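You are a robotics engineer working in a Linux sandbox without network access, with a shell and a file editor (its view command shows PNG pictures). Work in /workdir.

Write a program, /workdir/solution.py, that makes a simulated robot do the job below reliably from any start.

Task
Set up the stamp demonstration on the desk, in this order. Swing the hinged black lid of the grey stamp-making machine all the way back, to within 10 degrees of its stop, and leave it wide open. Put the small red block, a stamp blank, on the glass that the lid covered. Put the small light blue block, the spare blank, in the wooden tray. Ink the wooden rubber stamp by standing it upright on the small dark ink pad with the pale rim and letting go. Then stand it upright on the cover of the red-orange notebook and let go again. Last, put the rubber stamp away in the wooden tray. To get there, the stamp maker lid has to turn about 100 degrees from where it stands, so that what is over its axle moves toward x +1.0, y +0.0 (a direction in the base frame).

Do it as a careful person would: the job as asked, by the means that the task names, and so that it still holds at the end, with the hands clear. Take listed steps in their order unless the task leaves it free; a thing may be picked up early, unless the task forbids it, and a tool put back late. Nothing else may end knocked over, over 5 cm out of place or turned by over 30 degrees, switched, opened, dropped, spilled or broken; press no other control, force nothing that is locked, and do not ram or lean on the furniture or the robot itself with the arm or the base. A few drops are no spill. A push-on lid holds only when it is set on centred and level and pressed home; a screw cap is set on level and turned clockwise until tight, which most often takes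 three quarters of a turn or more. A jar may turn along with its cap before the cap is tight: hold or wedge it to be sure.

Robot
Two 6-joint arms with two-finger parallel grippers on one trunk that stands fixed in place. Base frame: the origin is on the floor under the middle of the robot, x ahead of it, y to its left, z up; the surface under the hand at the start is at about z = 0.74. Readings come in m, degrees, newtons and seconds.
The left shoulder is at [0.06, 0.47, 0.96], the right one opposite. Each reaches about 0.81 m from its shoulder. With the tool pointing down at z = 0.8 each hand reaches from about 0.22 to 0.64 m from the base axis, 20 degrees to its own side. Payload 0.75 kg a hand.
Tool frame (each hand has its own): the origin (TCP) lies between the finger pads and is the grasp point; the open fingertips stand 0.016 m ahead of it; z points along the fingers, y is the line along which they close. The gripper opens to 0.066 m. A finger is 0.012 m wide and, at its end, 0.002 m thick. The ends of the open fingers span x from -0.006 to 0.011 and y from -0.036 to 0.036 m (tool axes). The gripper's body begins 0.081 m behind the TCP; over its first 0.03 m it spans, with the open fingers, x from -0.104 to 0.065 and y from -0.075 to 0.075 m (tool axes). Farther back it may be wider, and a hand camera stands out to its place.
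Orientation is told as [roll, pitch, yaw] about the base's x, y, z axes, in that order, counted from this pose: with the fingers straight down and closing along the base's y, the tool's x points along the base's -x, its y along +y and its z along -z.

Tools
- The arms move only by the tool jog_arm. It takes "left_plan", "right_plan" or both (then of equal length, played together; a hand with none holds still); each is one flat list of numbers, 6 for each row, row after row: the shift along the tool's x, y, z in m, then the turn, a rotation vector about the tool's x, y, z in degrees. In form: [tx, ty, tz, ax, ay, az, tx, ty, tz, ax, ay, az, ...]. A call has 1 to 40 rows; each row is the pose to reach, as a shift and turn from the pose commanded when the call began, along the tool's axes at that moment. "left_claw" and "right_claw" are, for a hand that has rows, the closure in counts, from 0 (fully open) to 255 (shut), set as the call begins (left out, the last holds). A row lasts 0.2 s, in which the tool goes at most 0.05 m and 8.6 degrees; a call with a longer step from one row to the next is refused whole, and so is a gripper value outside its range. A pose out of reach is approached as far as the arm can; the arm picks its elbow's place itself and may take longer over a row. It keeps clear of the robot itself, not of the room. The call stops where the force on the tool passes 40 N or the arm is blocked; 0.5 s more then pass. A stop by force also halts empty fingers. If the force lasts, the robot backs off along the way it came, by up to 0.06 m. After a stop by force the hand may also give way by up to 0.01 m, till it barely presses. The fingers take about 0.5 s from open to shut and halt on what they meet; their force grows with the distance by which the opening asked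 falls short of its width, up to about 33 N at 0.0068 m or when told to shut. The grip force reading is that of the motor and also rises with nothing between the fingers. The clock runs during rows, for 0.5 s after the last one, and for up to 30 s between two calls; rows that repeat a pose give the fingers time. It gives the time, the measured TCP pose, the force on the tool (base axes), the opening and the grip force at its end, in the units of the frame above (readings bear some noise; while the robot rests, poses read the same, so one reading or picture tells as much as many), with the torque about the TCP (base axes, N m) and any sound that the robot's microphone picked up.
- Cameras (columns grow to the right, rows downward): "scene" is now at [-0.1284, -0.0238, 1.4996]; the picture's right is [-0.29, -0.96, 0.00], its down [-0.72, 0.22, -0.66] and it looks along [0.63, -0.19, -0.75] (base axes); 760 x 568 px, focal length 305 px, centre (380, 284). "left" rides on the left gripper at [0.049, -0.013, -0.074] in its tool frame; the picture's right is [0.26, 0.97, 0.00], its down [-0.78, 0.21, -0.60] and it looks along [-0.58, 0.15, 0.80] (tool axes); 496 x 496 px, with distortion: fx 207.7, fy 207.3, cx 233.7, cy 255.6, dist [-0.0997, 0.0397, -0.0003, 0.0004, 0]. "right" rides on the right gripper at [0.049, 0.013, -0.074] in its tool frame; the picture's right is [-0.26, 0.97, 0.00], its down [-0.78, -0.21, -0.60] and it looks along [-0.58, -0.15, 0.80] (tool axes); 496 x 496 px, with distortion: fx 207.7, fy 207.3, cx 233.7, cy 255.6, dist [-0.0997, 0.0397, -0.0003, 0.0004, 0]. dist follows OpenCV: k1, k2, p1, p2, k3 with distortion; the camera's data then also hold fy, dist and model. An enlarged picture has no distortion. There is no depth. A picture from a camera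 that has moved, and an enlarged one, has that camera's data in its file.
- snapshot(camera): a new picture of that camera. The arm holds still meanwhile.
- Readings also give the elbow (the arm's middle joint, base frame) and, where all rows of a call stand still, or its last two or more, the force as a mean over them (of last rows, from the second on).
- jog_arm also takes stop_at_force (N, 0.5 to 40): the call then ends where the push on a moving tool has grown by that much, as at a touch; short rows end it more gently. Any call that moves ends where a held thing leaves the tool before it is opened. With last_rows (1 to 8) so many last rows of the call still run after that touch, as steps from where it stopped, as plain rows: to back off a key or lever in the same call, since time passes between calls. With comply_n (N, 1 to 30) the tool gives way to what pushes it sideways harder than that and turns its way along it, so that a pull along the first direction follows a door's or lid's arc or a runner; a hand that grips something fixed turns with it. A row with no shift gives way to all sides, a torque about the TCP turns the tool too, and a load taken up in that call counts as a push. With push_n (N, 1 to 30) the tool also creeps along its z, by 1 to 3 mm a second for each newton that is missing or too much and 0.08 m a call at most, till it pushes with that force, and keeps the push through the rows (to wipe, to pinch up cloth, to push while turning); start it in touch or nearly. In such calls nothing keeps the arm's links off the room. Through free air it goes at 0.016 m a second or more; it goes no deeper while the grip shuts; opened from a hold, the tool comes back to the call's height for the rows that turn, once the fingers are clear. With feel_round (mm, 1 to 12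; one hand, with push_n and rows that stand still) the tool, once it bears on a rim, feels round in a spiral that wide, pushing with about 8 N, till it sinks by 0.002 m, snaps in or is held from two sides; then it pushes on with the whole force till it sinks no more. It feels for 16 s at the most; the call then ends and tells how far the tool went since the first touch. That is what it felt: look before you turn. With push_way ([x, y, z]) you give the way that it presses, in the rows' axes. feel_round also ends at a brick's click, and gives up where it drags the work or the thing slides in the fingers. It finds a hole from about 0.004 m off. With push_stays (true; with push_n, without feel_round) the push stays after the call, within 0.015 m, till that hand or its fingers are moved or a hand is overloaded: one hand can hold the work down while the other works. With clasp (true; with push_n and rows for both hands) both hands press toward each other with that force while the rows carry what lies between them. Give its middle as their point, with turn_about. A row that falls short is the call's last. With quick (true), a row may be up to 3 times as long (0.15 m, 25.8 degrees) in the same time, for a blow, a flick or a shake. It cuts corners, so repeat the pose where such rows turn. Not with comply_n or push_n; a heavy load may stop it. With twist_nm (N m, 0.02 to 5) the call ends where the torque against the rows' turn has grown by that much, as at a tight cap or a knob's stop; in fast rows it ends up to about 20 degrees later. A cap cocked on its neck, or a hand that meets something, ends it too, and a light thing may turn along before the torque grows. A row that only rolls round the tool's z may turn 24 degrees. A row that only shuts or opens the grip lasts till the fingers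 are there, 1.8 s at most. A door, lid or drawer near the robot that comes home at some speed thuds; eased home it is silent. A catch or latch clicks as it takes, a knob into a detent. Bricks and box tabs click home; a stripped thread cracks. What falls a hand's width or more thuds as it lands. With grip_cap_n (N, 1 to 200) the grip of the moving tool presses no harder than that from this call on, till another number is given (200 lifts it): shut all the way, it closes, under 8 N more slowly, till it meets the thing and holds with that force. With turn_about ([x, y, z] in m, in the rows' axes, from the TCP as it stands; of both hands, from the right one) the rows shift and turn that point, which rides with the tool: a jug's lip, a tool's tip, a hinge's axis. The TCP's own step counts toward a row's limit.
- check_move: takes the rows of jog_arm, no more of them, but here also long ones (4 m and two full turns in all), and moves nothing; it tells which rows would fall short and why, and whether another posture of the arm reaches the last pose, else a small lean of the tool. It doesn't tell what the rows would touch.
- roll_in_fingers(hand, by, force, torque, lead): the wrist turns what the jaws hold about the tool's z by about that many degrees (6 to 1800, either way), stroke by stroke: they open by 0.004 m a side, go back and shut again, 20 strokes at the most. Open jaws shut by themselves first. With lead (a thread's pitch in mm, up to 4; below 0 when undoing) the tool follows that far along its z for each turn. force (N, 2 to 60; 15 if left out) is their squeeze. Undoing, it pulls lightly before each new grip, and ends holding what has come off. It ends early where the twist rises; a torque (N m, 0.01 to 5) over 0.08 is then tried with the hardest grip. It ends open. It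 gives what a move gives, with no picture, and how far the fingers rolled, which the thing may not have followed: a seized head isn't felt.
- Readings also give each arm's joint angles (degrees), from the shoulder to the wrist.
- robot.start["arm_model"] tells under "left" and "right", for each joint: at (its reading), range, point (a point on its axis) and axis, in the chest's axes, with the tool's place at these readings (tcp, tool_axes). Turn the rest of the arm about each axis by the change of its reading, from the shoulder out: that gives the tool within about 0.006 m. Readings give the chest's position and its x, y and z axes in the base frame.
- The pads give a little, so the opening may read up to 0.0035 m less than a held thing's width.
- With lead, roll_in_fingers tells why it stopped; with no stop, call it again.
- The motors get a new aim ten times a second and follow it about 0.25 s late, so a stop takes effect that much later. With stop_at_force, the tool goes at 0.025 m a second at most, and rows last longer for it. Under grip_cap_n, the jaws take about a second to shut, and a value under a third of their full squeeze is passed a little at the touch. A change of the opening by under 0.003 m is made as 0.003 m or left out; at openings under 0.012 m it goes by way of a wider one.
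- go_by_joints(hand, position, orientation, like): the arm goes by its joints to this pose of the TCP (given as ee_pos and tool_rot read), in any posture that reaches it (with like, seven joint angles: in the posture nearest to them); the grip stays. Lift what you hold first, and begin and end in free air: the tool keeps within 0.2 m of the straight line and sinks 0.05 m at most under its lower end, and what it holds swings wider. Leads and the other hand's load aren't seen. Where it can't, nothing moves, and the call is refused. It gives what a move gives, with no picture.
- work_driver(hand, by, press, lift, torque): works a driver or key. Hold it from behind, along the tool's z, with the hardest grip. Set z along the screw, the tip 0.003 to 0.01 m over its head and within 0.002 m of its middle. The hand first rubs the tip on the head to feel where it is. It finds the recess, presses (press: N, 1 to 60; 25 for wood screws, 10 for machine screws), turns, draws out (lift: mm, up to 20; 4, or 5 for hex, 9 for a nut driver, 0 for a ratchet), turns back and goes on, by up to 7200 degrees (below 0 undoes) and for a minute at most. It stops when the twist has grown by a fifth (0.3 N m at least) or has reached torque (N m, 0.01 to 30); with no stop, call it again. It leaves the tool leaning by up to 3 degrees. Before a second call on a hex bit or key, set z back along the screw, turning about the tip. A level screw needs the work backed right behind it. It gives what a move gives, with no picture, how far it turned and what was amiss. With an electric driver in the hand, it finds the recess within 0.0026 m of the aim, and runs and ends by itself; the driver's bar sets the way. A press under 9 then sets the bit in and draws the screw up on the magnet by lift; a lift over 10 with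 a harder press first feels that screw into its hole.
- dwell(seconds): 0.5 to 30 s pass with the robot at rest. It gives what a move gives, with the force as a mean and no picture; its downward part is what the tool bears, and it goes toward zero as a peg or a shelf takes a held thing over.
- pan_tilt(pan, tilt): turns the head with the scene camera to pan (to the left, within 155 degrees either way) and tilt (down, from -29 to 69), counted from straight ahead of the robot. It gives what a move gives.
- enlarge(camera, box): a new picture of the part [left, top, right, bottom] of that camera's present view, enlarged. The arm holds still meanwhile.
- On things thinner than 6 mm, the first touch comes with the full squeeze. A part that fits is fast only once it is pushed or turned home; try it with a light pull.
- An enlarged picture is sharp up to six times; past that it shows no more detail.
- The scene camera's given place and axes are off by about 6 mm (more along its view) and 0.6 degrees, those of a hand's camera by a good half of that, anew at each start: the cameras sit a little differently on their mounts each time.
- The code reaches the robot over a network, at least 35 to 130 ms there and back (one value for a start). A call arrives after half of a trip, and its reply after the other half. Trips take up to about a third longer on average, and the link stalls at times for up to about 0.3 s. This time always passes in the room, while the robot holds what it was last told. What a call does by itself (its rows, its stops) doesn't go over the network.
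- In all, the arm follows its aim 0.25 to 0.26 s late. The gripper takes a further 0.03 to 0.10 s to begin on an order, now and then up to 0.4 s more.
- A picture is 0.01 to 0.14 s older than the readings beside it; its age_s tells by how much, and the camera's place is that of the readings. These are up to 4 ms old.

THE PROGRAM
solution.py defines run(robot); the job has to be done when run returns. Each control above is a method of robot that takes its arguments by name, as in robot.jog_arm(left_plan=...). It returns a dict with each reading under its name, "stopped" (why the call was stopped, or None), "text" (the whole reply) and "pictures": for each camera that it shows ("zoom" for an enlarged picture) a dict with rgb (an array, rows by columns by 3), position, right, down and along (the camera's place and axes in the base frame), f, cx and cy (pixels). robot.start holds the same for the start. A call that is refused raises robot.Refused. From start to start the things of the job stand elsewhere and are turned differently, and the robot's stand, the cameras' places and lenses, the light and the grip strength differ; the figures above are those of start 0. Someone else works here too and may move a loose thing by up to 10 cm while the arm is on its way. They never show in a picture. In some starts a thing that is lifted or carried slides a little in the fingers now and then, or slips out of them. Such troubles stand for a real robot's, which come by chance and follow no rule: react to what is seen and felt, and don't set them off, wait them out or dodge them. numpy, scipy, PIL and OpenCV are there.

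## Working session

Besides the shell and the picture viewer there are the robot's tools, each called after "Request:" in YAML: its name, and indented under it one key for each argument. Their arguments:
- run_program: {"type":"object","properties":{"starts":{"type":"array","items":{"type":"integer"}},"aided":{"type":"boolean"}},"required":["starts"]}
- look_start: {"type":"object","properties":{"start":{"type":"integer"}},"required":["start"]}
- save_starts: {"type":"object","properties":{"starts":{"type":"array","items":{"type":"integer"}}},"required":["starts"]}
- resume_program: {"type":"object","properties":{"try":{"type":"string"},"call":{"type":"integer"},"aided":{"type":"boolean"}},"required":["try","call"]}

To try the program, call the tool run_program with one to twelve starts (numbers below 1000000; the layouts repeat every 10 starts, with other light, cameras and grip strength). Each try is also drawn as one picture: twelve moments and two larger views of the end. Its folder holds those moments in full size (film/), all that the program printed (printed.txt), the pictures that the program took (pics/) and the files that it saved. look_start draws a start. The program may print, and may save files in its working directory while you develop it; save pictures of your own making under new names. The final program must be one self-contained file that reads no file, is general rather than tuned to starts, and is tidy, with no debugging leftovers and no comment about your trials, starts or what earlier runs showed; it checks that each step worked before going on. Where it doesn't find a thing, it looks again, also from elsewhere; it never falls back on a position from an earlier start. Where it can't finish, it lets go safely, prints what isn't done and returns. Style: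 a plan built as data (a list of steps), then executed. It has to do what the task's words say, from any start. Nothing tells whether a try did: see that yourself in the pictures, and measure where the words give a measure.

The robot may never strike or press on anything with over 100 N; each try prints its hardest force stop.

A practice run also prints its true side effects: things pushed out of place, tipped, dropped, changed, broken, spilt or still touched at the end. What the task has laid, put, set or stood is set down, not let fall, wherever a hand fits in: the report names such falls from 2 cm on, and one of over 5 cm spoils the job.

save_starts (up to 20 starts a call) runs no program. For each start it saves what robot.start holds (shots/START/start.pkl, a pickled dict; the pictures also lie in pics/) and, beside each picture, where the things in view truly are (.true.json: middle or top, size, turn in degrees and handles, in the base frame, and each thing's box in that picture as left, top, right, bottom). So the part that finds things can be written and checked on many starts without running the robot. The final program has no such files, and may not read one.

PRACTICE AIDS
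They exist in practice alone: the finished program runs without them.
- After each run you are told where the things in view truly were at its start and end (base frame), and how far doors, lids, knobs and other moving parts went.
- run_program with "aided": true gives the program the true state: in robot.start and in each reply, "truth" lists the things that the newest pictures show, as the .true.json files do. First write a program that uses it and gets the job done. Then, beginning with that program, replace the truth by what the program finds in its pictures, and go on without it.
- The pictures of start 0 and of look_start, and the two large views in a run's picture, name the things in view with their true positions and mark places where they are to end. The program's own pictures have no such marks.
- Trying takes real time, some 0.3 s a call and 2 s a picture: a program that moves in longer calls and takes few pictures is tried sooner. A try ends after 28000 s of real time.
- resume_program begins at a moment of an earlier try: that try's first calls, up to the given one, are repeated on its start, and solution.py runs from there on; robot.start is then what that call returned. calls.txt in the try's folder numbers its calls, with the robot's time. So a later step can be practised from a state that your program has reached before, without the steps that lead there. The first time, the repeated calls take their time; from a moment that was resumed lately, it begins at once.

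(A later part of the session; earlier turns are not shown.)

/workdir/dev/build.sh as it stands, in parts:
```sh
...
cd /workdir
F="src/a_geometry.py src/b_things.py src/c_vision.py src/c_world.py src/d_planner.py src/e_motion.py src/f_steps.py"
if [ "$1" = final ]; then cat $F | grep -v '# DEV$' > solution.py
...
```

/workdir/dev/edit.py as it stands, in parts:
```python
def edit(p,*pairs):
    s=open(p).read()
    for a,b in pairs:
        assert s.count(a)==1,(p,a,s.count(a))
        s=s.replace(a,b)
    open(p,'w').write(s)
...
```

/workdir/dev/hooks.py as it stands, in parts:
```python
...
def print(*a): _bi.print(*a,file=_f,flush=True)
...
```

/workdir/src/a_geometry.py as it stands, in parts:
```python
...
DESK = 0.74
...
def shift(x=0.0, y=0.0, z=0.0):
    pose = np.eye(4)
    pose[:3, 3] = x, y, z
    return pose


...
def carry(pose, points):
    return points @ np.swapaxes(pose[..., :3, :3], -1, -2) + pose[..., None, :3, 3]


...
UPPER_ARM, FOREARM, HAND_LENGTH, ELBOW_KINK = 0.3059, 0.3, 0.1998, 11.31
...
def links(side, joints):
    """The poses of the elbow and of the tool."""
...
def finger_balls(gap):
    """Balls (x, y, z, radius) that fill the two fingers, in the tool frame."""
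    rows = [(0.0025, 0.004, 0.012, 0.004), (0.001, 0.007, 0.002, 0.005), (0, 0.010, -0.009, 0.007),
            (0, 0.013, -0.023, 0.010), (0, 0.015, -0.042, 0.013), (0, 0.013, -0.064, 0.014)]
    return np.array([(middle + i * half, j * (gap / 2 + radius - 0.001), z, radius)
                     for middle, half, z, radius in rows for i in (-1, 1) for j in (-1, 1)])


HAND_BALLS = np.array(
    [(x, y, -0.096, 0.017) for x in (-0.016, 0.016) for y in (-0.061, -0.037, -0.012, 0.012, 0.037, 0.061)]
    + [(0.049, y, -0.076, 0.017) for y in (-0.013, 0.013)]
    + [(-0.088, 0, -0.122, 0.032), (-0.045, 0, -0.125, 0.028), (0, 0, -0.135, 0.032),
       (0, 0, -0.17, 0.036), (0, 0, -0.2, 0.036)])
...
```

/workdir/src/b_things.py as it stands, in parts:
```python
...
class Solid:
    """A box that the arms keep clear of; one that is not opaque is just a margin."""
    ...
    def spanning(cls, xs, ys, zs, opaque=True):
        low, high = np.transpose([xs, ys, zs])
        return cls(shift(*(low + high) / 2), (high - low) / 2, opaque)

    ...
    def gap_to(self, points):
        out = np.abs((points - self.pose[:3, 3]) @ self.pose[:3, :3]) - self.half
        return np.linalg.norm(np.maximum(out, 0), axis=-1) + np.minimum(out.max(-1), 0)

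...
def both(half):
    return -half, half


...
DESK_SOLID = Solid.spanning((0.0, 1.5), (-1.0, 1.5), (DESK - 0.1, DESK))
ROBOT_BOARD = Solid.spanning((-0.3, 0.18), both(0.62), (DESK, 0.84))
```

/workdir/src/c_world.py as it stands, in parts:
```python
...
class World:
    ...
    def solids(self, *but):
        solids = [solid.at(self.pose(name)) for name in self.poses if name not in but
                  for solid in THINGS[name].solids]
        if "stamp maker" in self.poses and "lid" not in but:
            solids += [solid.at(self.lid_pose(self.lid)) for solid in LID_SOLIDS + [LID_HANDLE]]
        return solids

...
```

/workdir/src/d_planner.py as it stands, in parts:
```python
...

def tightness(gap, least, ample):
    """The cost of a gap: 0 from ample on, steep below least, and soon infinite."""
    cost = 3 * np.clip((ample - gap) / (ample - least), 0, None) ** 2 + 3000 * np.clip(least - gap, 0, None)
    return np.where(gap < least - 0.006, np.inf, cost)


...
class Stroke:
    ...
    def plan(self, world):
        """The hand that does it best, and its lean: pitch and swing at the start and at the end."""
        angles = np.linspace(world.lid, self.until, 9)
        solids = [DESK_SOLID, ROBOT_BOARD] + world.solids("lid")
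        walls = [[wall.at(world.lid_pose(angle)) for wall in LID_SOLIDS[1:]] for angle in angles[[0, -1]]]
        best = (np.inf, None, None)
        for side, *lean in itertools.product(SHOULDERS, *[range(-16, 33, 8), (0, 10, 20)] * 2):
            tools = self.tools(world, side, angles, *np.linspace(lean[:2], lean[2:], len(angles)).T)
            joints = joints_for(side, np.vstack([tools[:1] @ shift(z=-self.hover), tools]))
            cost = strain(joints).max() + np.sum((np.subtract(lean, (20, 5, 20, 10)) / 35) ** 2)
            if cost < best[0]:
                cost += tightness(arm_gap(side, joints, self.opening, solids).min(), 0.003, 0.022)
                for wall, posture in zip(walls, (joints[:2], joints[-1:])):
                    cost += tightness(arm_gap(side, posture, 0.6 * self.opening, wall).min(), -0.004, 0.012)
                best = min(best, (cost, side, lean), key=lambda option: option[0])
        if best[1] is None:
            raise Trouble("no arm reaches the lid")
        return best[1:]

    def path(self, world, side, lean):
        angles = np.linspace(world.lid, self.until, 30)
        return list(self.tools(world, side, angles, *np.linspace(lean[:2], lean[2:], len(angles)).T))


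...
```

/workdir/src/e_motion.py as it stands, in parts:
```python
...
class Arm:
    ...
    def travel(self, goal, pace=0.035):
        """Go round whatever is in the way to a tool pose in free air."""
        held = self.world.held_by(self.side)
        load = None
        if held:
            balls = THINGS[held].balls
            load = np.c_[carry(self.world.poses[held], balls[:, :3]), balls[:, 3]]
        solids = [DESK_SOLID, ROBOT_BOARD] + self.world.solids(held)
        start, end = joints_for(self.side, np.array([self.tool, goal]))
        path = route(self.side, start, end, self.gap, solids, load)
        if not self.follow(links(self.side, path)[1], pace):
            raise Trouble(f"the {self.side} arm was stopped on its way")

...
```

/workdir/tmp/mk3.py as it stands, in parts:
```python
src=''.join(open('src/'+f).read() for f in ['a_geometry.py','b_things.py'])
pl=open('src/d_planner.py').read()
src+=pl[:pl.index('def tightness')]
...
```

```bash
cd /workdir; cat > tmp/an3.py <<'EOF'
import pickle,re,collections,sys
src=''.join(open('src/'+f).read() for f in ['a_geometry.py','b_things.py'])
pl=open('src/d_planner.py').read(); src+=pl[:pl.index('def tightness')]
exec(src)
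np.set_printoptions(linewidth=200,suppress=True,precision=3)
out=pickle.load(open('runs/020_start3/checks.pkl','rb'))
print(collections.Counter(re.sub(r'[-\d.]+','#',o[3])[:110] for o in out).most_common(12))
bad=[o for o in out if 'short' in o[3]]
for lo in np.arange(-0.01,0.09,0.01):
    s=[o for o in out if lo<=o[2]<lo+0.01]; print(round(lo,2),len(s),sum('short' in o[3] for o in s))
for side,q,g,c in sorted(bad,key=lambda o:-o[2])[:25]:
    el,t=links(side,q); w=(t@shift(z=-HAND_LENGTH))[:3,3]
    print(side[0],np.round(q),'g',round(float(g),3),'tcp',t[:3,3],'wrist',w,'el',el[:3,3],c[c.index('row'):][:85])
EOF
python3 tmp/an3.py
```

```text
[('every row is in reach', 730), ('right hand would fall short: row #, # (row #: joint # at its end (# is at the shoulder); short by # m and # de', 36), ('left hand would fall short: row #, # (row #: joint # at its end (# is at the shoulder); short by # m and # deg', 33), ("left hand would fall short: row # (row #: the arm would meet the robot's body; short by # m and # degrees; no ", 30), ("right hand would fall short: row # (row #: the arm would meet the robot's body; short by # m and # degrees; no", 25), ('left hand would fall short: row #, #, # (row #: joint # at its end (# is at the shoulder); short by # m and # ', 15), ('right hand would fall short: row #, #, # (row #: joint # at its end (# is at the shoulder); short by # m and #', 15), ('right hand would fall short: row #, # (row #: the arm is stretched; short by # m and # degrees; another postur', 3), ('left hand would fall short: row # (row #: the arm is stretched; short by # m and # degrees; another posture of', 2), ("right hand would fall short: row # (row #: the arm would meet the robot's body; short by # m and # degrees; an", 2), ('right hand would fall short: row # (row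 #: the arm is stretched; short by # m and # degrees; another posture o', 2), ("left hand would fall short: row # (row #: the arm would meet the robot's body; short by # m and # degrees; ano", 1)]
-0.01 86 56
0.0 85 27
0.01 82 17
0.02 102 18
0.03 103 13
0.04 92 11
0.05 98 12
0.06 83 7
0.07 83 5
0.08 86 4
r [  56.   30.   93.  -17.   62. -139.] g 0.09 tcp [ 0.348 -0.136  0.831] wrist [ 0.313 -0.094  1.023] el [ 0.173 -0.301  1.189] row 6, 7 (row 6: joint 6 at its end (1 is at the shoulder); short by 0.005 m and 40.0
l [-67.  35.  76.  12.  71. 143.] g 0.086 tcp [0.291 0.026 0.871] wrist [0.255 0.008 1.067] el [0.145 0.267 1.172] row 6, 7 (row 6: joint 6 at its end (1 is at the shoulder); short by 0.014 m and 36.0
r [  60.   28.   93.    2.   44. -159.] g 0.085 tcp [ 0.309 -0.034  0.849] wrist [ 0.287 -0.08   1.042] el [ 0.157 -0.302  1.197] row 5, 6, 7 (row 5: joint 6 at its end (1 is at the shoulder); short by 0.008 m and 5
r [  51.   33.  108.  -46.   91. -134.] g 0.084 tcp [ 0.358 -0.333  0.861] wrist [ 0.315 -0.157  0.946] el [ 0.195 -0.304  1.178] row 6, 7 (row 6: joint 6 at its end (1 is at the shoulder); short by 0.005 m and 43.0
r [  58.   44.   74.    2.   68. -148.] g 0.079 tcp [ 0.32  -0.045  0.797] wrist [ 0.334 -0.032  0.996] el [ 0.193 -0.257  1.135] row 6, 7 (row 6: joint 6 at its end (1 is at the shoulder); short by 0.006 m and 37.0
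r [  68.   52.   50.  -21.   58. -143.] g 0.078 tcp [0.358 0.096 0.859] wrist [0.274 0.054 1.036] el [ 0.163 -0.217  1.098] row 5, 6, 7 (row 5: the arm is stretched; short by 0.057 m and 287.0 degrees; another
r [  63.   57.   47.   18.   71. -136.] g 0.077 tcp [0.285 0.087 0.81 ] wrist [0.326 0.041 1.   ] el [ 0.191 -0.217  1.072] row 6, 7 (row 6: the arm is stretched; short by 0.042 m and 202.0 degrees; another po
l [-65.  42.  71.  23.  67. 134.] g 0.075 tcp [0.344 0.02  0.841] wrist [ 0.278 -0.004  1.028] el [0.162 0.248 1.143] row 6, 7 (row 6: joint 6 at its end (1 is at the shoulder); short by 0.015 m and 41.0
l [-73.  41.  72.  40.  81. 145.] g 0.071 tcp [0.326 0.044 0.882] wrist [ 0.214 -0.024  1.032] el [0.132 0.24  1.149] row 5, 6, 7 (row 5: joint 6 at its end (1 is at the shoulder); short by 0.017 m and 5
l [  21.   13.  140.  -58.   69. -122.] g 0.07 tcp [0.309 0.396 0.861] wrist [0.307 0.563 0.97 ] el [0.18  0.515 1.238] row 6, 7 (row 6: joint 6 at its end (1 is at the shoulder); short by 0.003 m and 41.0
r [  54.  -20.  157.  -77.   28. -113.] g 0.067 tcp [ 0.286 -0.312  0.897] wrist [ 0.152 -0.342  1.041] el [ 0.034 -0.507  1.263] row 5, 6, 7 (row 5: joint 6 at its end (1 is at the shoulder); short by 0.004 m and 4
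r [  26.    6.  138.  -23.   43. -140.] g 0.066 tcp [ 0.308 -0.41   0.816] wrist [ 0.301 -0.354  1.008] el [ 0.143 -0.43   1.252] row 6, 7 (row 6: joint 6 at its end (1 is at the shoulder); short by 0.006 m and 33.0
l [-65.  54.  53.  -2.  78. 145.] g 0.065 tcp [ 0.288 -0.026  0.8  ] wrist [ 0.301 -0.041  0.999] el [0.179 0.218 1.087] row 6, 7 (row 6: joint 6 at its end (1 is at the shoulder); short by 0.016 m and 39.0
r [  66.   37.   76.   -3.   67. -137.] g 0.065 tcp [ 0.273 -0.013  0.844] wrist [ 0.265 -0.008  1.043] el [ 0.153 -0.26   1.162] row 6, 7 (row 6: joint 6 at its end (1 is at the shoulder); short by 0.008 m and 46.0
r [  63.   21.  102.   -0.   44. -154.] g 0.061 tcp [ 0.265 -0.06   0.859] wrist [ 0.245 -0.099  1.054] el [ 0.133 -0.324  1.219] row 5, 6, 7 (row 5: joint 6 at its end (1 is at the shoulder); short by 0.009 m and 6
l [-44.  48.  89. -14.  91. 155.] g 0.061 tcp [0.259 0.207 0.77 ] wrist [0.395 0.143 0.901] el [0.247 0.287 1.118] row 6, 7 (row 6: joint 6 at its end (1 is at the shoulder); short by 0.008 m and 37.0
l [-48.   7. 118. -22.  60. 158.] g 0.059 tcp [0.234 0.181 0.891] wrist [0.29  0.217 1.079] el [0.124 0.399 1.251] row 6, 7 (row 6: joint 6 at its end (1 is at the shoulder); short by 0.008 m and 36.0
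r [  3.  23. 139.  91.  68. 114.] g 0.059 tcp [ 0.339 -0.27   0.856] wrist [ 0.323 -0.455  0.928] el [ 0.231 -0.461  1.214] row 6, 7 (row 6: joint 6 at its end (1 is at the shoulder); short by 0.007 m and 46.0
r [  61.    8.  112.    0.   60. -158.] g 0.058 tcp [ 0.233 -0.153  0.9  ] wrist [ 0.234 -0.153  1.1  ] el [ 0.109 -0.381  1.249] row 5, 6, 7 (row 5: joint 6 at its end (1 is at the shoulder); short by 0.007 m and 6
l [-40.  50.  81. -53. 106. 162.] g 0.058 tcp [0.254 0.109 0.862] wrist [0.442 0.153 0.915] el [0.266 0.299 1.109] row 6, 7 (row 6: joint 5 at its end (1 is at the shoulder); short by 0.023 m and 112.
r [  32.   11.  135.    1.   39. -158.] g 0.058 tcp [ 0.284 -0.324  0.797] wrist [ 0.299 -0.319  0.996] el [ 0.156 -0.409  1.244] row 6, 7 (row 6: joint 6 at its end (1 is at the shoulder); short by 0.004 m and 27.0
r [  71.   38.   63.   -1.   78. -149.] g 0.057 tcp [0.234 0.029 0.897] wrist [0.231 0.029 1.097] el [ 0.136 -0.249  1.157] row 5, 6, 7 (row 5: joint 6 at its end (1 is at the shoulder); short by 0.012 m and 6
r [  69.   45.   60.    4.   63. -147.] g 0.056 tcp [0.256 0.08  0.86 ] wrist [0.254 0.037 1.055] el [ 0.15  -0.234  1.132] row 6, 7 (row 6: the arm is stretched; short by 0.037 m and 187.0 degrees; another po
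r [  52.   12.  139.  -60.   68. -118.] g 0.054 tcp [ 0.323 -0.392  0.869] wrist [ 0.223 -0.258  0.979] el [ 0.134 -0.375  1.241] row 6, 7 (row 6: joint 6 at its end (1 is at the shoulder); short by 0.005 m and 41.0
l [-70.  31.  76.  -2.  70. 159.] g 0.053 tcp [ 0.229 -0.003  0.897] wrist [0.231 0.007 1.096] el [0.132 0.276 1.185] row 5, 6, 7 (row 5: joint 6 at its end (1 is at the shoulder); short by 0.018 m and 5
```

```bash
cd /workdir; cat >> tmp/an3.py <<'EOF'
print('=======')
out=[o for o in out if 'in reach' in o[3] or 'body' in o[3]]
bad=[o for o in out if 'body' in o[3]]
for lo in np.arange(-0.01,0.09,0.005):
    s=[o for o in out if lo<=o[2]<lo+0.005]; print(round(lo,3),len(s),sum('short' in o[3] for o in s),end=' | ')
print()
B=np.vstack([finger_balls(0.03),HAND_BALLS])
for side,q,g,c in sorted(bad,key=lambda o:-o[2])[:16]:
    el,t=links(side,q); w=(t@shift(z=-HAND_LENGTH))[:3,3]
    gs=ROBOT_BOARD.gap_to(carry(t,B[:,:3]))-B[:,3]
    print(side[0],np.round(q),'g',round(float(g),3),'tcp',t[:3,3],'wrist',w,B[gs.argmin()],c[c.index('short by'):][:28])
EOF
python3 tmp/an3.py | sed -n '/=====/,$p'; grep -il "refus\|longer step" runs/01[3-8]*/log.txt | head
```

```text
=======
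-0.01 39 24 | -0.005 31 16 | 0.0 41 10 | 0.005 35 8 | 0.01 30 0 | 0.015 35 0 | 0.02 40 0 | 0.025 44 0 | 0.03 40 0 | 0.035 50 0 | 0.04 44 0 | 0.045 37 0 | 0.05 42 0 | 0.055 44 0 | 0.06 34 0 | 0.065 42 0 | 0.07 43 0 | 0.075 35 0 | 0.08 42 0 | 0.085 40 0 | 
l [-47.  34. 117.   4.  77.  11.] g 0.009 tcp [0.216 0.322 0.779] wrist [0.306 0.203 0.911] [ 0.007 -0.018  0.012  0.004] short by 0.044 m and 0.0 deg
r [ -19.   16.  148.   42.   78. -143.] g 0.009 tcp [ 0.193 -0.377  0.861] wrist [ 0.272 -0.542  0.942] [ 0.049  0.013 -0.076  0.017] short by 0.02 m and 0.0 degr
r [ 60.  25. 110.   0.  66. 139.] g 0.008 tcp [ 0.22  -0.191  0.809] wrist [ 0.257 -0.131  0.995] [ 0.015 -0.027 -0.042  0.013] short by 0.005 m and 0.0 deg
l [-28.   4. 148.   2.  39.  90.] g 0.008 tcp [0.225 0.387 0.793] wrist [0.257 0.365 0.989] [-0.015 -0.027 -0.042  0.013] short by 0.005 m and 0.0 deg
l [ -72.   64.   41.   -2.   78. -149.] g 0.008 tcp [ 0.235 -0.082  0.767] wrist [ 0.242 -0.087  0.966] [ 0.016  0.061 -0.096  0.017] short by 0.019 m and 0.0 deg
r [ 41.  12. 143. -10.  38. -74.] g 0.008 tcp [ 0.227 -0.354  0.775] wrist [ 0.246 -0.309  0.969] [-0.015  0.027 -0.042  0.013] short by 0.022 m and 0.0 deg
r [ 52.  29. 114.  33.  50. -43.] g 0.007 tcp [ 0.214 -0.139  0.776] wrist [ 0.294 -0.172  0.956] [0.007 0.018 0.012 0.004] short by 0.053 m and 0.0 deg
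r [ 59.  15. 121.  20.  38. -46.] g 0.005 tcp [ 0.215 -0.13   0.824] wrist [ 0.237 -0.174  1.018] [ 0.013  0.024 -0.023  0.01 ] short by 0.008 m and 0.0 deg
r [ 64.  40.  84.  17.  67. 157.] g 0.005 tcp [ 0.212 -0.04   0.794] wrist [ 0.275 -0.033  0.983] [-0.013 -0.024 -0.023  0.01 ] short by 0.036 m and 0.0 deg
l [ 27.  15. 154. -55.  58. 146.] g 0.004 tcp [0.23  0.401 0.817] wrist [0.234 0.559 0.94 ] [ 0.049 -0.013 -0.076  0.017] short by 0.013 m and 0.0 deg
r [ 24.   3. 147.  33.  43. -81.] g 0.004 tcp [ 0.213 -0.32   0.814] wrist [ 0.265 -0.377  0.998] [ 0.013  0.024 -0.023  0.01 ] short by 0.025 m and 0.0 deg
r [ 27.  35. 129.  65.  70.  92.] g 0.003 tcp [ 0.205 -0.208  0.794] wrist [ 0.333 -0.334  0.881] [-0.002 -0.018  0.012  0.004] short by 0.013 m and 0.0 deg
l [-45.  32. 120.   5.  84.  27.] g 0.001 tcp [0.207 0.35  0.807] wrist [0.311 0.223 0.921] [ 0.007 -0.018  0.012  0.004] short by 0.028 m and 0.0 deg
l [-75.  52.  59.  -2.  38.  71.] g 0.001 tcp [ 0.225 -0.165  0.82 ] wrist [ 0.203 -0.065  0.991] [-0.015 -0.027 -0.042  0.013] short by 0.008 m and 0.0 deg
l [-74.  35.  95.  21.  74. -27.] g 0.001 tcp [0.233 0.125 0.808] wrist [0.187 0.036 0.981] [ 0.015 -0.027 -0.042  0.013] short by 0.02 m and 0.0 degr
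r [ 56.  14. 134.   5.  30.  25.] g 0.001 tcp [ 0.219 -0.218  0.784] wrist [ 0.221 -0.229  0.983] [ 0.015  0.027 -0.042  0.013] short by 0.008 m and 0.0 deg
```

```bash
cd /workdir; cat src/c_world.py; cat dev/fake.py
```

```text
# ----------------------------------------------------------------------------- what is known

def variances(shifts, turns):
    """A covariance for a nudge, from its spread in metres and in degrees."""
    return np.diag(np.r_[np.broadcast_to(shifts, 3), np.radians(np.broadcast_to(turns, 3))] ** 2)


HEAD_ERROR = variances((0.004, 0.004, 0.007), 0.5)
MOUNT_ERROR = variances(0.0025, 0.35)
JOINT_ERROR = np.diag(np.radians([1.5, 1.5, 1.5, 3.5, 2.0, 2.0]) ** 2)
HAND_PLAY = variances(0.002, 0.5)
IN_FINGERS = variances((0.003, 0.0015, 0.003), (3, 7, 3))
SURE = 0.82  # until a thing has been seen with this merit, each picture is searched for a better fit


def on_surface(pose, shifts, degrees, lean=0.3):
    """The covariance of a thing that rests on a level surface, in its own axes."""
    axes = np.kron(np.eye(2), pose[:3, :3])
    return axes.T @ variances((shifts, shifts, 0.0003 + 0.0003 * lean), (lean, lean, degrees)) @ axes


def has_moved(before, now):
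    step = step_between(before, now)
    return np.linalg.norm(step[:3]) > 0.015 or np.linalg.norm(step[3:]) > np.radians(15)


def lies_over(top, half, point):
    return (np.abs(carry(invert(top), point[None])[0, :2]) < half).all()


def in_good_view(view, screen, name, place):
    """Whether a thing at that place is near enough, and seen steeply enough, to be judged."""
    ray = screen.camera[:3, 3] - place
    far = np.linalg.norm(ray)
    return far / view.focal < 0.0022 and ray[2] / far > THINGS[name].least_slant


def convincing(thing, fit):
    """Whether a fit is good enough to take it for a thing whose place was not known."""
    if fit is None or fit.share < 0.35 or fit.surprise > 20:
        return False
    if thing.coloured:
        return fit.support > 0.68 + 0.35 * (1 - fit.share)
    return fit.framed > 0.85 and fit.support > 0.75 and fit.clearness > 0.62


def rating(fit, pose):
    """A fit's merit; other things being equal, a thing is taken to stand upright."""
    return fit.merit - 0.04 * (pose[2, 2] < 0.5)


def in_fingers(pose):
    """The covariance, in its own axes, of a thing that may have slid from that pose in the tool."""
    axes = np.kron(np.eye(2), pose[:3, :3].T)
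    axes[:3, 3:] = pose[:3, :3].T @ np.cross(np.eye(3), pose[:3, 3]).T
    return axes @ IN_FINGERS @ axes.T


class World:
    """The things' poses and the errors of arms and cameras, kept in one Kalman filter.

    Each entry of the state has six numbers: joint offsets (radians) or a nudge of a pose.
    A held thing's pose is kept in the frame of the tool that holds it.
    """

    def __init__(self, robot):
        self.robot, self.readings = robot, robot.start
        errors = {"scene": HEAD_ERROR}
        for side in SHOULDERS:
            errors.update({side: MOUNT_ERROR, f"{side} joints": JOINT_ERROR, f"{side} play": HAND_PLAY})
        self.slot = {key: slice(6 * i, 6 * i + 6) for i, key in enumerate([*errors, *THINGS])}
        self.state = np.zeros(6 * len(self.slot))
        self.spread = np.zeros((len(self.state), len(self.state)))
        for key, error in errors.items():
            self.forget(key, error)
        self.poses, self.holder, self.lid = {}, {}, 0.0
        self.evidence = {}  # the merit of the best fit that speaks for each pose
        self.lost = {}  # where things were last seen that may have fallen since
        self.failures = []  # tool poses at which picking up or setting down went wrong
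        self.head = View(robot.start["pictures"]["scene"])
        self.last_look = {side: self.read_tool(side) for side in SHOULDERS}
        self.mounts = {side: invert(self.read_tool(side)) @ View(robot.start["pictures"][side]).read_pose
                       for side in SHOULDERS}

    def forget(self, key, spread):
        slot = self.slot[key]
        self.spread[slot, :] = self.spread[:, slot] = self.state[slot] = 0
        self.spread[slot, slot] = spread

    def loosen(self, key, spread):
        self.spread[self.slot[key], self.slot[key]] += spread

    # the arms

    def read_tool(self, side):
        pose = shift(*self.readings[f"{side}_ee_pos"])
        pose[:3, :3] = Rotation.from_euler("xyz", self.readings[f"{side}_tool_rot"], degrees=True).as_matrix()
        return pose @ POINTING_DOWN

    def true_tool(self, side, reading, state):
        joints = joints_for(side, reading) + np.degrees(state[self.slot[f"{side} joints"]])
        return links(side, joints)[1] @ nudge(state[self.slot[f"{side} play"]])

    def tool(self, side):
        return self.true_tool(side, self.read_tool(side), self.state)

    def read_joints_for(self, side, tools):
        """What the arm's joints read when its tool truly has these poses."""
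        joints = joints_for(side, tools @ invert(nudge(self.state[self.slot[f"{side} play"]])))
        return joints - np.degrees(self.state[self.slot[f"{side} joints"]])

    def arm_balls(self, side):
        tool = self.tool(side)
        fingers = finger_balls(self.readings[f"{side}_finger_gap"])
        fingers = np.vstack([fingers, fingers * (0, 1, 1, 1)]) + (0, 0, 0, 0.002)
        elbow = links(side, joints_for(side, tool))[0]
        return [np.c_[carry(pose, balls[:, :3]), balls[:, 3]]
                for pose, balls in ((tool, fingers), (tool, HAND_BALLS), (elbow, FOREARM_BALLS))]

    # the things

    def pose(self, name):
        return self.tool(self.holder[name]) @ self.poses[name] if name in self.holder else self.poses[name]

    def stance(self, name):
        return THINGS[name].stance(self.pose(name))

    def held_by(self, side):
        return next((name for name, holder in self.holder.items() if holder == side), None)

    def take_hold(self, name, side):
        self.poses[name] = invert(self.tool(side)) @ self.poses[name]
        self.holder[name] = side
        self.lost.pop(name, None)
        self.forget(name, in_fingers(self.poses[name]))

    def let_go(self, name):
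        """The thing is taken to settle on whatever lies under it."""
        rest = THINGS[name].rest_near(self.pose(name))
        foot = self.pose(name) @ invert(rest)
        del self.holder[name]
        heading = np.degrees(np.arctan2(foot[1, 0], foot[0, 0]))
        self.poses[name] = shift(*foot[:2, 3], self.level_under(name, foot[:3, 3])) @ turn("z", heading) @ rest
        self.forget(name, on_surface(self.poses[name], 0.004, 6))
        self.evidence[name] = SURE

    def lose(self, name):
        self.lost[name] = np.r_[self.pose(name)[:2, 3], DESK + 0.02]
        self.holder.pop(name, None)
        del self.poses[name], self.evidence[name]

    def may_have_fallen(self, name):
        return name in self.lost and isinstance(THINGS[name], Portable)

    def layout(self):
        return {name: pose for name, pose in self.poses.items() if name not in self.holder}

    def confirm(self, layout):
        """Make sure that the things are still as they were when a move was planned."""
        for name, pose in self.layout().items():
            if name not in layout or has_moved(layout[name], pose):
                raise Trouble(f"the {name} has been moved")

    def lid_pose(self, angle):
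        return self.poses["stamp maker"] @ HINGE @ turn("y", angle) @ invert(HINGE)

    def solids(self, *but):
        solids = [solid.at(self.pose(name)) for name in self.poses if name not in but
                  for solid in THINGS[name].solids]
        if "stamp maker" in self.poses and "lid" not in but:
            solids += [solid.at(self.lid_pose(self.lid)) for solid in LID_SOLIDS + [LID_HANDLE]]
        return solids

    def obstacles(self, name, pose):
        """The solids around a thing at that pose, and those that lie no higher than its foot."""
        foot = THINGS[name].corners(pose)[:, 2].min()
        around, below = [ROBOT_BOARD], [DESK_SOLID]
        for solid in self.solids(name):
            (below if solid.corners()[:, 2].max() < foot + 0.004 else around).append(solid)
        return around, below

    def tops(self, but):
        """(pose, half size) of the level tops of the things, the highest first."""
        return [(self.poses[name] @ pose, half) for name, pose, half in TOPS if name in self.poses and name != but]

    def surfaces(self, name):
        """The tops on which the thing may rest."""
        desk = [(shift(z=DESK), np.array([np.inf, np.inf]))]
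        return self.tops(name) + desk if isinstance(THINGS[name], Portable) else desk

    def level_under(self, name, point):
        return next(top[2, 3] for top, half in self.surfaces(name) if lies_over(top, half, point))

    def patches(self, name):
        if name != "stamp maker":
            return THINGS[name].patches
        return THINGS[name].patches + (LID_FRONT if self.lid == 0 else [GLASS_PATCH])

    # looking

    def look(self, side, *wanted):
        """Look with a hand's camera."""
        return self.observe(side, View(self.robot.snapshot(camera=side)["pictures"][side]), wanted)

    def close_up(self, point, half):
        """An enlarged picture of the head's camera that shows this much around a point."""
        seen = carry(invert(self.head.read_pose), np.array([point]))[0]
        size = np.array(self.head.valid.shape[::-1])
        reach = np.minimum(self.head.focal * half / seen[2] * size / size[1], size / 2)
        middle = np.clip(self.head.pixels(seen), reach, size - reach)
        box = np.r_[middle - reach, middle + reach].round().astype(int).tolist()
        return View(self.robot.enlarge(camera="scene", box=box)["pictures"]["zoom"])

    def glance(self, point, *wanted, half=0.2):
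        """Look at a place with the head's camera."""
        return self.observe("scene", self.close_up(point, half), wanted)

    def measure_lid(self):
        """Find the angle at which the lid's outline lies best on the head's picture."""
        view = self.close_up((self.poses["stamp maker"] @ HINGE)[:3, 3], 0.23)
        self.observe("scene", view)
        screen = self.screen("scene", view, "lid")
        angles, scores = np.arange(0.0, LID_STOP + 6), []
        for angle in angles:
            pose = invert(screen.camera) @ self.lid_pose(angle)
            patches = LID_PATCHES + (LID_FRONT if angle < 45 else [])
            outline = Outline.of(view, pose, patches, screen, count=200)
            pixels = view.pixels(carry(pose, outline.points))
            scores.append(outline.best_shift(view, pixels, 1)[0] if outline.usable() else 0)
        print("lid scores", np.round(scores[::10], 2), np.round(scores[84:], 2), "best", angles[np.argmax(scores)], max(scores), self.truth_lid())  # DEV
        if max(scores) < 0.3:
            raise Trouble("the lid is not to be seen")
        self.lid = angles[np.argmax(scores)]
        return self.lid

    def camera_pose(self, camera, view, state):
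        error = nudge(state[self.slot[camera]])
        if camera == "scene":
            return view.read_pose @ error
        mount = self.mounts[camera]
        return self.true_tool(camera, view.read_pose @ invert(mount), state) @ mount @ error

    def screen(self, camera, view, name):
        own = () if name == "stamp maker" else (name,)
        solids = [solid for solid in [ROBOT_BOARD.at(shift(0.004))] + self.solids(*own) if solid.opaque]
        balls = [part for side in SHOULDERS for part in self.arm_balls(side)[:1 if side == camera else 3]]
        return Screen(self.camera_pose(camera, view, self.state), solids, np.vstack(balls))

    def expect(self, camera, view, name, pose):
        """The thing's pose in the camera's frame, and how that changes with the state."""
        def seen(state):
            own = pose @ nudge(state[self.slot[name]])
            if self.holder.get(name) == camera:
                return invert(self.mounts[camera] @ nudge(state[self.slot[camera]])) @ own
            if name in self.holder:
                own = self.true_tool(self.holder[name], self.read_tool(self.holder[name]), state) @ own
            return invert(self.camera_pose(camera, view, state)) @ own

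        expected, slopes = seen(self.state), np.zeros((6, len(self.state)))
        for key, slot in self.slot.items():
            if key == name or key.split()[0] in (camera, self.holder.get(name)):
                for i in range(slot.start, slot.stop):
                    state = self.state.copy()
                    state[i] += 1e-5
                    slopes[:, i] = step_between(expected, seen(state)) / 1e-5
        return expected, slopes

    def learn(self, slopes, expected_spread, fit):
        gain = self.spread @ slopes.T @ np.linalg.inv(expected_spread)
        self.state += gain @ fit.step
        self.spread -= gain @ (expected_spread - fit.spread) @ gain.T
        for name in self.poses:
            self.poses[name] = self.poses[name] @ nudge(self.state[self.slot[name]])
            self.state[self.slot[name]] = 0

    def track(self, camera, view, name):
        """Refine a thing's pose.  True if it is there, False if it is not, None if that does not show."""
        screen, patches = self.screen(camera, view, name), self.patches(name)
        if not Outline.of(view, invert(screen.camera) @ self.pose(name), patches, screen).usable():
            return None
        if not in_good_view(view, screen, name, self.pose(name)[:3, 3]):
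            return None
        expected, slopes = self.expect(camera, view, name, self.poses[name])
        spread = slopes @ self.spread @ slopes.T + variances(0.0004, 0.3)
        fit = fit_outline(view, expected, spread, patches, screen)
        self.note(camera, view, name, expected, fit)  # DEV
        if fit is None:
            return None
        movable = name != "stamp maker"
        trust = fit.support if fit.surprise < (14 if movable else 30) else 0
        if movable and trust < 0.8:
            pose = self.poses[name]
            slack = 8 * in_fingers(pose) if name in self.holder else on_surface(pose, 0.02, 8)
            refit = fit_outline(view, expected, spread + slack, patches, screen)
            if convincing(THINGS[name], refit) and refit.support > trust + 0.12:
                self.note(camera, view, name + " (refit)", expected, refit)  # DEV
                self.loosen(name, slack)
                fit, spread, trust, self.evidence[name] = refit, spread + slack, refit.support, 0
        if self.may_have_fallen(name) and fit.merit < 0.93:
            if self.search(camera, view, name, self.poses[name][:3, 3], rating(fit, self.poses[name]) + 0.03):
                return True
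        if trust > 0.55:
            self.learn(slopes, spread, fit)
            self.evidence[name] = max(self.evidence[name], fit.merit)
            return True
        return False if trust < 0.3 and fit.share > 0.4 else None

    def stances(self, name):
        """The turns in which a thing may be found on a level top."""
        upright, *others = THINGS[name].rests()
        stances = [turn("z", angle) @ upright for angle in range(0, THINGS[name].symmetry, 12)]
        if name in self.lost:
            stances += [turn("z", angle) @ rest for rest in others for angle in range(0, 360, 15)]
        return stances

    def guesses_by_colour(self, view, screen, name, plausible):
        """Poses at which the picture may show the thing, the likeliest first."""
        eye, to_camera = screen.camera[:3, 3], invert(screen.camera)
        patch = THINGS[name].patches[0]
        mark = np.vstack(patch.hulls)
        size, middle = np.ptp(mark, axis=0)[:2].mean(), (mark.min(0) + mark.max(0)) / 2
        places = []
        for blob in blobs(view, screen, patch.colour, size, DESK + middle[2]):
            for top, half in self.surfaces(name):
                spot = eye + (blob - eye) * (top[2, 3] + middle[2] - eye[2]) / (blob - eye)[2]
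                if lies_over(top, half, spot):
                    places += [(spot - eye, top[2, 3])] if plausible(spot) else []
                    break
        guesses = []
        for (ray, level), stance in itertools.product(places[:5], self.stances(name)):
            pose = moved(stance, level * UP)
            centre = carry(pose, middle[None])[0]
            pose = moved(pose, eye + ray * (centre[2] - eye[2]) / ray[2] - centre)
            outline = Outline.of(view, to_camera @ pose, self.patches(name), screen, count=36)
            if outline.usable():
                pixels = view.pixels(carry(to_camera @ pose, outline.points))
                score, offset = outline.best_shift(view, pixels, 0.3 * size * view.focal / np.linalg.norm(ray))
                aside = screen.camera[:3, :2] @ offset / view.focal * (ray @ screen.camera[:3, 2])
                aside -= (ray + aside) * aside[2] / (ray + aside)[2]
                guesses.append((score * outline.share ** 0.3, moved(pose, aside)))
        guesses = [pose for score, pose in sorted(guesses, key=lambda guess: -guess[0]) if score > 0.25]
        return guesses[:18 if name in self.lost else 6]

    def guesses_by_rim(self, view, screen, name, plausible):
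        """Poses on the bare desk at which the picture may show the thing's pale rim."""
        corner = THINGS[name].patches[0].hulls[0].max(0)
        return [pose @ shift(z=-corner[2]) for pose in pale_frames(view, screen, corner[:2], DESK + corner[2])
                if plausible(pose[:3, 3])
                and not any(lies_over(top, half + 0.02, pose[:3, 3]) for top, half in self.tops(name))][:14]

    def search(self, camera, view, name, near=None, merit=0.0):
        """Look all over the picture, or near a point, for a fit of more than that merit; True if there is one."""
        thing, screen, best = THINGS[name], self.screen(camera, view, name), None
        lean = 7 if self.may_have_fallen(name) else 0.3

        def plausible(spot):
            return (in_good_view(view, screen, name, spot)
                    and (near is None or np.linalg.norm((spot - near)[:2]) < 0.16)
                    and all(solid.gap_to(spot) > 0 for solid in screen.solids))

        guesses = self.guesses_by_colour if thing.coloured else self.guesses_by_rim
        for pose in guesses(view, screen, name, plausible):
            expected, slopes = self.expect(camera, view, name, pose)
            loose, others = on_surface(pose, 0.02, 10, lean), slopes.copy()
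            others[:, self.slot[name]] = 0
            spread = others @ self.spread @ others.T + loose + variances(0.0004, 0.3)
            fit = fit_outline(view, expected, spread, self.patches(name), screen, aligned=True)
            if convincing(thing, fit) and rating(fit, pose) > merit:
                merit, best = rating(fit, pose), (pose, loose, slopes, spread, fit)
        self.note(camera, view, name + " (search)", best and self.expect(camera, view, name, best[0])[0], best and best[4])  # DEV
        if best is None:
            return False
        self.poses[name], loose, slopes, spread, fit = best
        self.evidence[name] = fit.merit
        self.forget(name, loose)
        self.learn(slopes, spread, fit)
        return True

    def observe(self, camera, view, wanted=()):
        """Bring all that the picture shows up to date; gives what track gave for each thing."""
        if camera in SHOULDERS:
            self.allow_play(camera)
        found = {}
        for name in THINGS:
            if name in self.holder:
                self.loosen(name, 0.1 * in_fingers(self.poses[name]))
            elif name in self.poses and name != "stamp maker":
                self.loosen(name, on_surface(self.poses[name], 0.0005, 0.5))
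        for name in sorted(self.poses, key=SURE_FIRST.index):
            found[name] = self.track(camera, view, name)
        for name in SURE_FIRST:
            if name in self.holder:
                continue
            evidence = self.evidence.get(name, 0)
            if evidence < SURE:
                found[name] = self.search(camera, view, name, merit=evidence + 0.03) or found.get(name)
            missed = not found[name] if name in wanted else found[name] is False and name != "stamp maker"
            if missed and name in self.poses:
                found[name] = self.search(camera, view, name, self.poses[name][:3, 3]) or found[name]
        return found

    def allow_play(self, side):
        """The farther an arm has gone since its last look, the less its play is known."""
        step = step_between(self.last_look[side], self.read_tool(side))
        self.last_look[side] = self.read_tool(side)
        kept = np.exp(-0.05 - np.linalg.norm(step[:3]) / 0.15 - np.linalg.norm(step[3:]) / 0.7)
        slot = self.slot[f"{side} play"]
        self.state[slot] *= kept
        self.spread[slot, :] *= kept
        self.spread[:, slot] *= kept
        self.loosen(f"{side} play", (1 - kept**2) * HAND_PLAY)
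import pickle, json, sys, time; sys.path.insert(0,'/workdir/dev')
exec(''.join(open('/workdir/src/'+f).read() for f in ('a_geometry.py','b_things.py','c_vision.py','c_world.py','d_planner.py','e_motion.py','f_steps.py')).replace('print("   way','(lambda *a:0)("'))
def truths(s):
    T=json.load(open(f'/workdir/shots/{s%10}/pics/000_scene.true.json'))['things']; out={}
    N={'finished work tray':'tray','rubber stamp':'rubber stamp','ink pad':'ink pad','pocket notebook':'notebook'}
    for t in T:
        n=N.get(t['name'])
        if 'blank' in t['name']: n='blue blank' if 'red blank' in out else 'red blank'
        if t['name']=='stamp maker lid': out['stamp maker']=shift(t['pivot'][0]-0.093,t['pivot'][1],DESK)
        if n: out[n]=shift(*t['centre'][:2],DESK)@turn('z',t['yaw'])
    return out
if __name__=='__main__':
 for s in map(int,sys.argv[1:]):
  st=pickle.load(open(f'/workdir/shots/{s}/start.pkl','rb'))
  w=World(type('R',(),{'start':st})); w.poses=truths(s); print('==',s,{k[:4]:np.round(v[:2,3],2).tolist() for k,v in w.poses.items()})
  if len(w.poses)<7: print('missing'); continue
  for k,l in ((LIFT_BY_BAR,0),(PUSH_HOME,70),(PUSH_HOME,85)):
    t0=time.time(); w.lid=l; side,lean=k.plan(w); T=np.array(k.path(w,side,lean)); print('  lid',side,lean,np.round(joints_for(side,T[[0,-1]])).tolist(),'%.1fs'%(time.time()-t0))
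  w.lid=100
  for step in PLAN[2:]:
    name=step.name
    for hop in range(3):
        t0=time.time()
        grips=[grips_for(w,name,s,w.pose(name)) for s in SHOULDERS]
        try: grip,spot,*sup=step.way(w,grips)
        except Trouble as e: print('  TROUBLE',e); break
        T=w.pose(name)@grip.grasp; T2=spot@grip.grasp
        c=best_landing(w,name,[grip],[(spot,0)])[0]
        print('  ',name[:6],grip.side,sup or 'RELAY','grip',round(grip.cost,1),'land',round(c-grip.cost,1),grip.opening,'tilt',round(np.degrees(np.arccos(-T[2,2]))),'lean',round(np.degrees(np.arcsin(T[2,1]))),np.round(spot[:2,3],2),'%.1fs'%(time.time()-t0))
        w.poses[name]=spot
        if sup: break
```

```bash
cd /workdir; cp -r src tmp/src_v3; (for s in 0 1 2 3 4 5 6 7 8 9; do python3 dev/fake.py $s > tmp/fk_a$s.txt & done; wait); 
python3 - <<'EOF'
import sys; sys.path.insert(0,'dev')
from edit import *
edit('src/b_things.py',("ROBOT_BOARD = Solid.spanning((-0.3, 0.18), both(0.62), (DESK, 0.84))\n","ROBOT_BOARD = Solid.spanning((-0.3, 0.18), both(0.62), (DESK, 0.84))\nKEEP_OFF = Solid(ROBOT_BOARD.pose, ROBOT_BOARD.half + 0.012)  # the robot takes its arms no nearer\n"))
edit('src/c_world.py',("around, below = [ROBOT_BOARD], [DESK_SOLID]","around, below = [KEEP_OFF], [DESK_SOLID]"))
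edit('src/d_planner.py',("solids = [DESK_SOLID, ROBOT_BOARD] + world.solids(\"lid\")","solids = [DESK_SOLID, KEEP_OFF] + world.solids(\"lid\")"))
edit('src/e_motion.py',("solids = [DESK_SOLID, ROBOT_BOARD] + self.world.solids(held)","solids = [DESK_SOLID, KEEP_OFF] + self.world.solids(held)"))
EOF
(for s in 0 1 2 3 4 5 6 7 8 9; do python3 dev/fake.py $s > tmp/fk_b$s.txt & done; wait); nproc; for s in 0 1 2 3 4 5 6 7 8 9; do head -1 tmp/fk_a$s.txt; diff <(sed 's/ [0-9.]*s$//' tmp/fk_a$s.txt) <(sed 's/ [0-9.]*s$//' tmp/fk_b$s.txt) | grep '^[<>]'; done
```

```text
2
== 0 {'stam': [0.57, -0.13], 'red ': [0.46, -0.31], 'blue': [0.64, -0.31], 'tray': [0.53, 0.14], 'rubb': [0.38, -0.4], 'ink ': [0.31, -0.01], 'note': [0.28, -0.22]}
<    blue b right RELAY grip 0.4 land 0.2 0.066 tilt 30 lean 0 [0.29 0.13]
>    blue b right RELAY grip 0.4 land 0.3 0.066 tilt 30 lean 0 [0.31 0.13]
<    rubber left ['tray'] grip 1.1 land 0.1 0.066 tilt 40 lean 0 [0.57 0.16]
>    rubber left ['tray'] grip 1.7 land 0.1 0.066 tilt 50 lean 0 [0.57 0.16]
== 1 {'stam': [0.52, -0.08], 'red ': [0.39, -0.25], 'blue': [0.56, -0.24], 'tray': [0.54, 0.14], 'rubb': [0.3, -0.28], 'ink ': [0.24, 0.23], 'note': [0.3, -0.11]}
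<    blue b left ['tray'] grip 0.1 land 0.3 0.066 tilt 0 lean 0 [0.5  0.14]
>    blue b left ['tray'] grip 0.1 land 0.3 0.066 tilt 10 lean 0 [0.5  0.14]
<    rubber left ['ink pad'] grip 0.1 land 0.1 0.066 tilt 0 lean 0 [0.24 0.23]
>    rubber left ['ink pad'] grip 0.1 land 0.1 0.066 tilt 10 lean 0 [0.24 0.23]
== 2 {'stam': [0.57, -0.08], 'red ': [0.6, -0.25], 'blue': [0.7, -0.33], 'tray': [0.52, 0.15], 'rubb': [0.42, -0.27], 'ink ': [0.35, 0.03], 'note': [0.26, -0.13]}
<    blue b left ['tray'] grip 0.1 land 0.4 0.066 tilt 0 lean 0 [0.49 0.13]
>    blue b left ['tray'] grip 0.4 land 0.4 0.066 tilt 0 lean 0 [0.49 0.13]
<    rubber left ['tray'] grip 0.7 land 0.3 0.066 tilt 20 lean 0 [0.55 0.17]
>    rubber left ['tray'] grip 1.7 land 0.4 0.066 tilt 40 lean 0 [0.55 0.17]
== 3 {'stam': [0.52, -0.08], 'red ': [0.46, -0.32], 'blue': [0.62, -0.32], 'tray': [0.56, 0.21], 'rubb': [0.39, -0.35], 'ink ': [0.22, 0.07], 'note': [0.23, -0.15]}
<    rubber right ['ink pad'] grip 0.2 land 0.3 0.066 tilt 10 lean 0 [0.22 0.07]
<    rubber right ['notebook'] grip 0.3 land 0.1 0.066 tilt 10 lean 0 [ 0.23 -0.13]
<    rubber left ['tray'] grip 1.5 land 0.4 0.066 tilt 40 lean 0 [0.56 0.17]
>    rubber right ['ink pad'] grip 0.3 land 1.5 0.066 tilt 20 lean 0 [0.22 0.07]
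>    rubber right ['notebook'] grip 1.6 land 0.1 0.066 tilt 20 lean 0 [ 0.23 -0.13]
>    rubber left ['tray'] grip 3.4 land 0.4 0.054 tilt 40 lean 0 [0.56 0.17]
== 4 {'stam': [0.57, -0.13], 'red ': [0.52, -0.43], 'blue': [0.65, -0.36], 'tray': [0.57, 0.14], 'rubb': [0.42, -0.45], 'ink ': [0.34, -0.05], 'note': [0.29, -0.19]}
<    blue b left ['tray'] grip 0.2 land 0.2 0.066 tilt 10 lean 0 [0.53 0.14]
>    blue b left ['tray'] grip 0.2 land 0.4 0.066 tilt 10 lean 0 [0.53 0.14]
<    rubber left ['tray'] grip 0.9 land 0.2 0.066 tilt 40 lean 0 [0.61 0.15]
>    rubber left ['tray'] grip 1.0 land 0.2 0.066 tilt 30 lean 0 [0.61 0.15]
== 5 {'stam': [0.57, -0.08], 'red ': [0.63, -0.29], 'blue': [0.67, -0.37], 'tray': [0.52, 0.13], 'rubb': [0.43, -0.34], 'ink ': [0.23, 0.09], 'note': [0.34, -0.09]}
<    rubber right ['ink pad'] grip 0.1 land 0.4 0.066 tilt 0 lean 0 [0.23 0.09]
<    rubber right ['notebook'] grip 0.3 land 0.1 0.066 tilt 0 lean 0 [ 0.34 -0.07]
>    rubber right ['ink pad'] grip 0.3 land 1.7 0.066 tilt 20 lean 0 [0.23 0.09]
>    rubber left ['notebook'] grip 0.4 land 0.3 0.066 tilt 20 lean 0 [ 0.34 -0.07]
== 6 {'stam': [0.57, -0.13], 'red ': [0.45, -0.46], 'blue': [0.64, -0.46], 'tray': [0.53, 0.19], 'rubb': [0.43, -0.33], 'ink ': [0.38, -0.05], 'note': [0.27, -0.27]}
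== 7 {'stam': [0.57, -0.13], 'red ': [0.48, -0.44], 'blue': [0.49, -0.3], 'tray': [0.5, 0.12], 'rubb': [0.36, -0.37], 'ink ': [0.25, 0.14], 'note': [0.28, -0.21]}
<    rubber right ['ink pad'] grip 0.4 land 0.3 0.066 tilt 30 lean 0 [0.25 0.14]
<    rubber right ['notebook'] grip 0.6 land 0.2 0.066 tilt 30 lean 0 [ 0.26 -0.2 ]
<    rubber left ['tray'] grip 1.3 land 0.2 0.066 tilt 40 lean 0 [0.54 0.1 ]
>    rubber right ['ink pad'] grip 0.7 land 0.7 0.066 tilt 40 lean 0 [0.25 0.14]
>    rubber right ['notebook'] grip 1.3 land 0.2 0.066 tilt 40 lean 0 [ 0.26 -0.2 ]
>    rubber left ['tray'] grip 2.0 land 0.5 0.066 tilt 50 lean 0 [0.54 0.1 ]
== 8 {'stam': [0.57, -0.13], 'red ': [0.48, -0.29], 'blue': [0.62, -0.46], 'tray': [0.52, 0.12], 'rubb': [0.38, -0.34], 'ink ': [0.28, 0.08], 'note': [0.34, -0.18]}
<    blue b right RELAY grip 0.2 land 0.1 0.066 tilt 10 lean 0 [ 0.29 -0.02]
<    blue b left ['tray'] grip 0.2 land 0.3 0.066 tilt 0 lean 0 [0.48 0.12]
>    blue b right RELAY grip 0.2 land 0.1 0.066 tilt 10 lean 0 [0.36 0.  ]
>    blue b left ['tray'] grip 0.2 land 0.1 0.066 tilt 0 lean 0 [0.48 0.12]
== 9 {'stam': [0.52, -0.08], 'red ': [0.48, -0.24], 'blue': [0.71, -0.3], 'tray': [0.51, 0.16], 'rubb': [0.4, -0.28], 'ink ': [0.32, 0.16], 'note': [0.28, -0.11]}
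<    blue b left ['tray'] grip 0.1 land 0.1 0.066 tilt 0 lean 0 [0.51 0.2 ]
>    blue b left ['tray'] grip 0.2 land 0.2 0.066 tilt 10 lean 0 [0.51 0.2 ]
```

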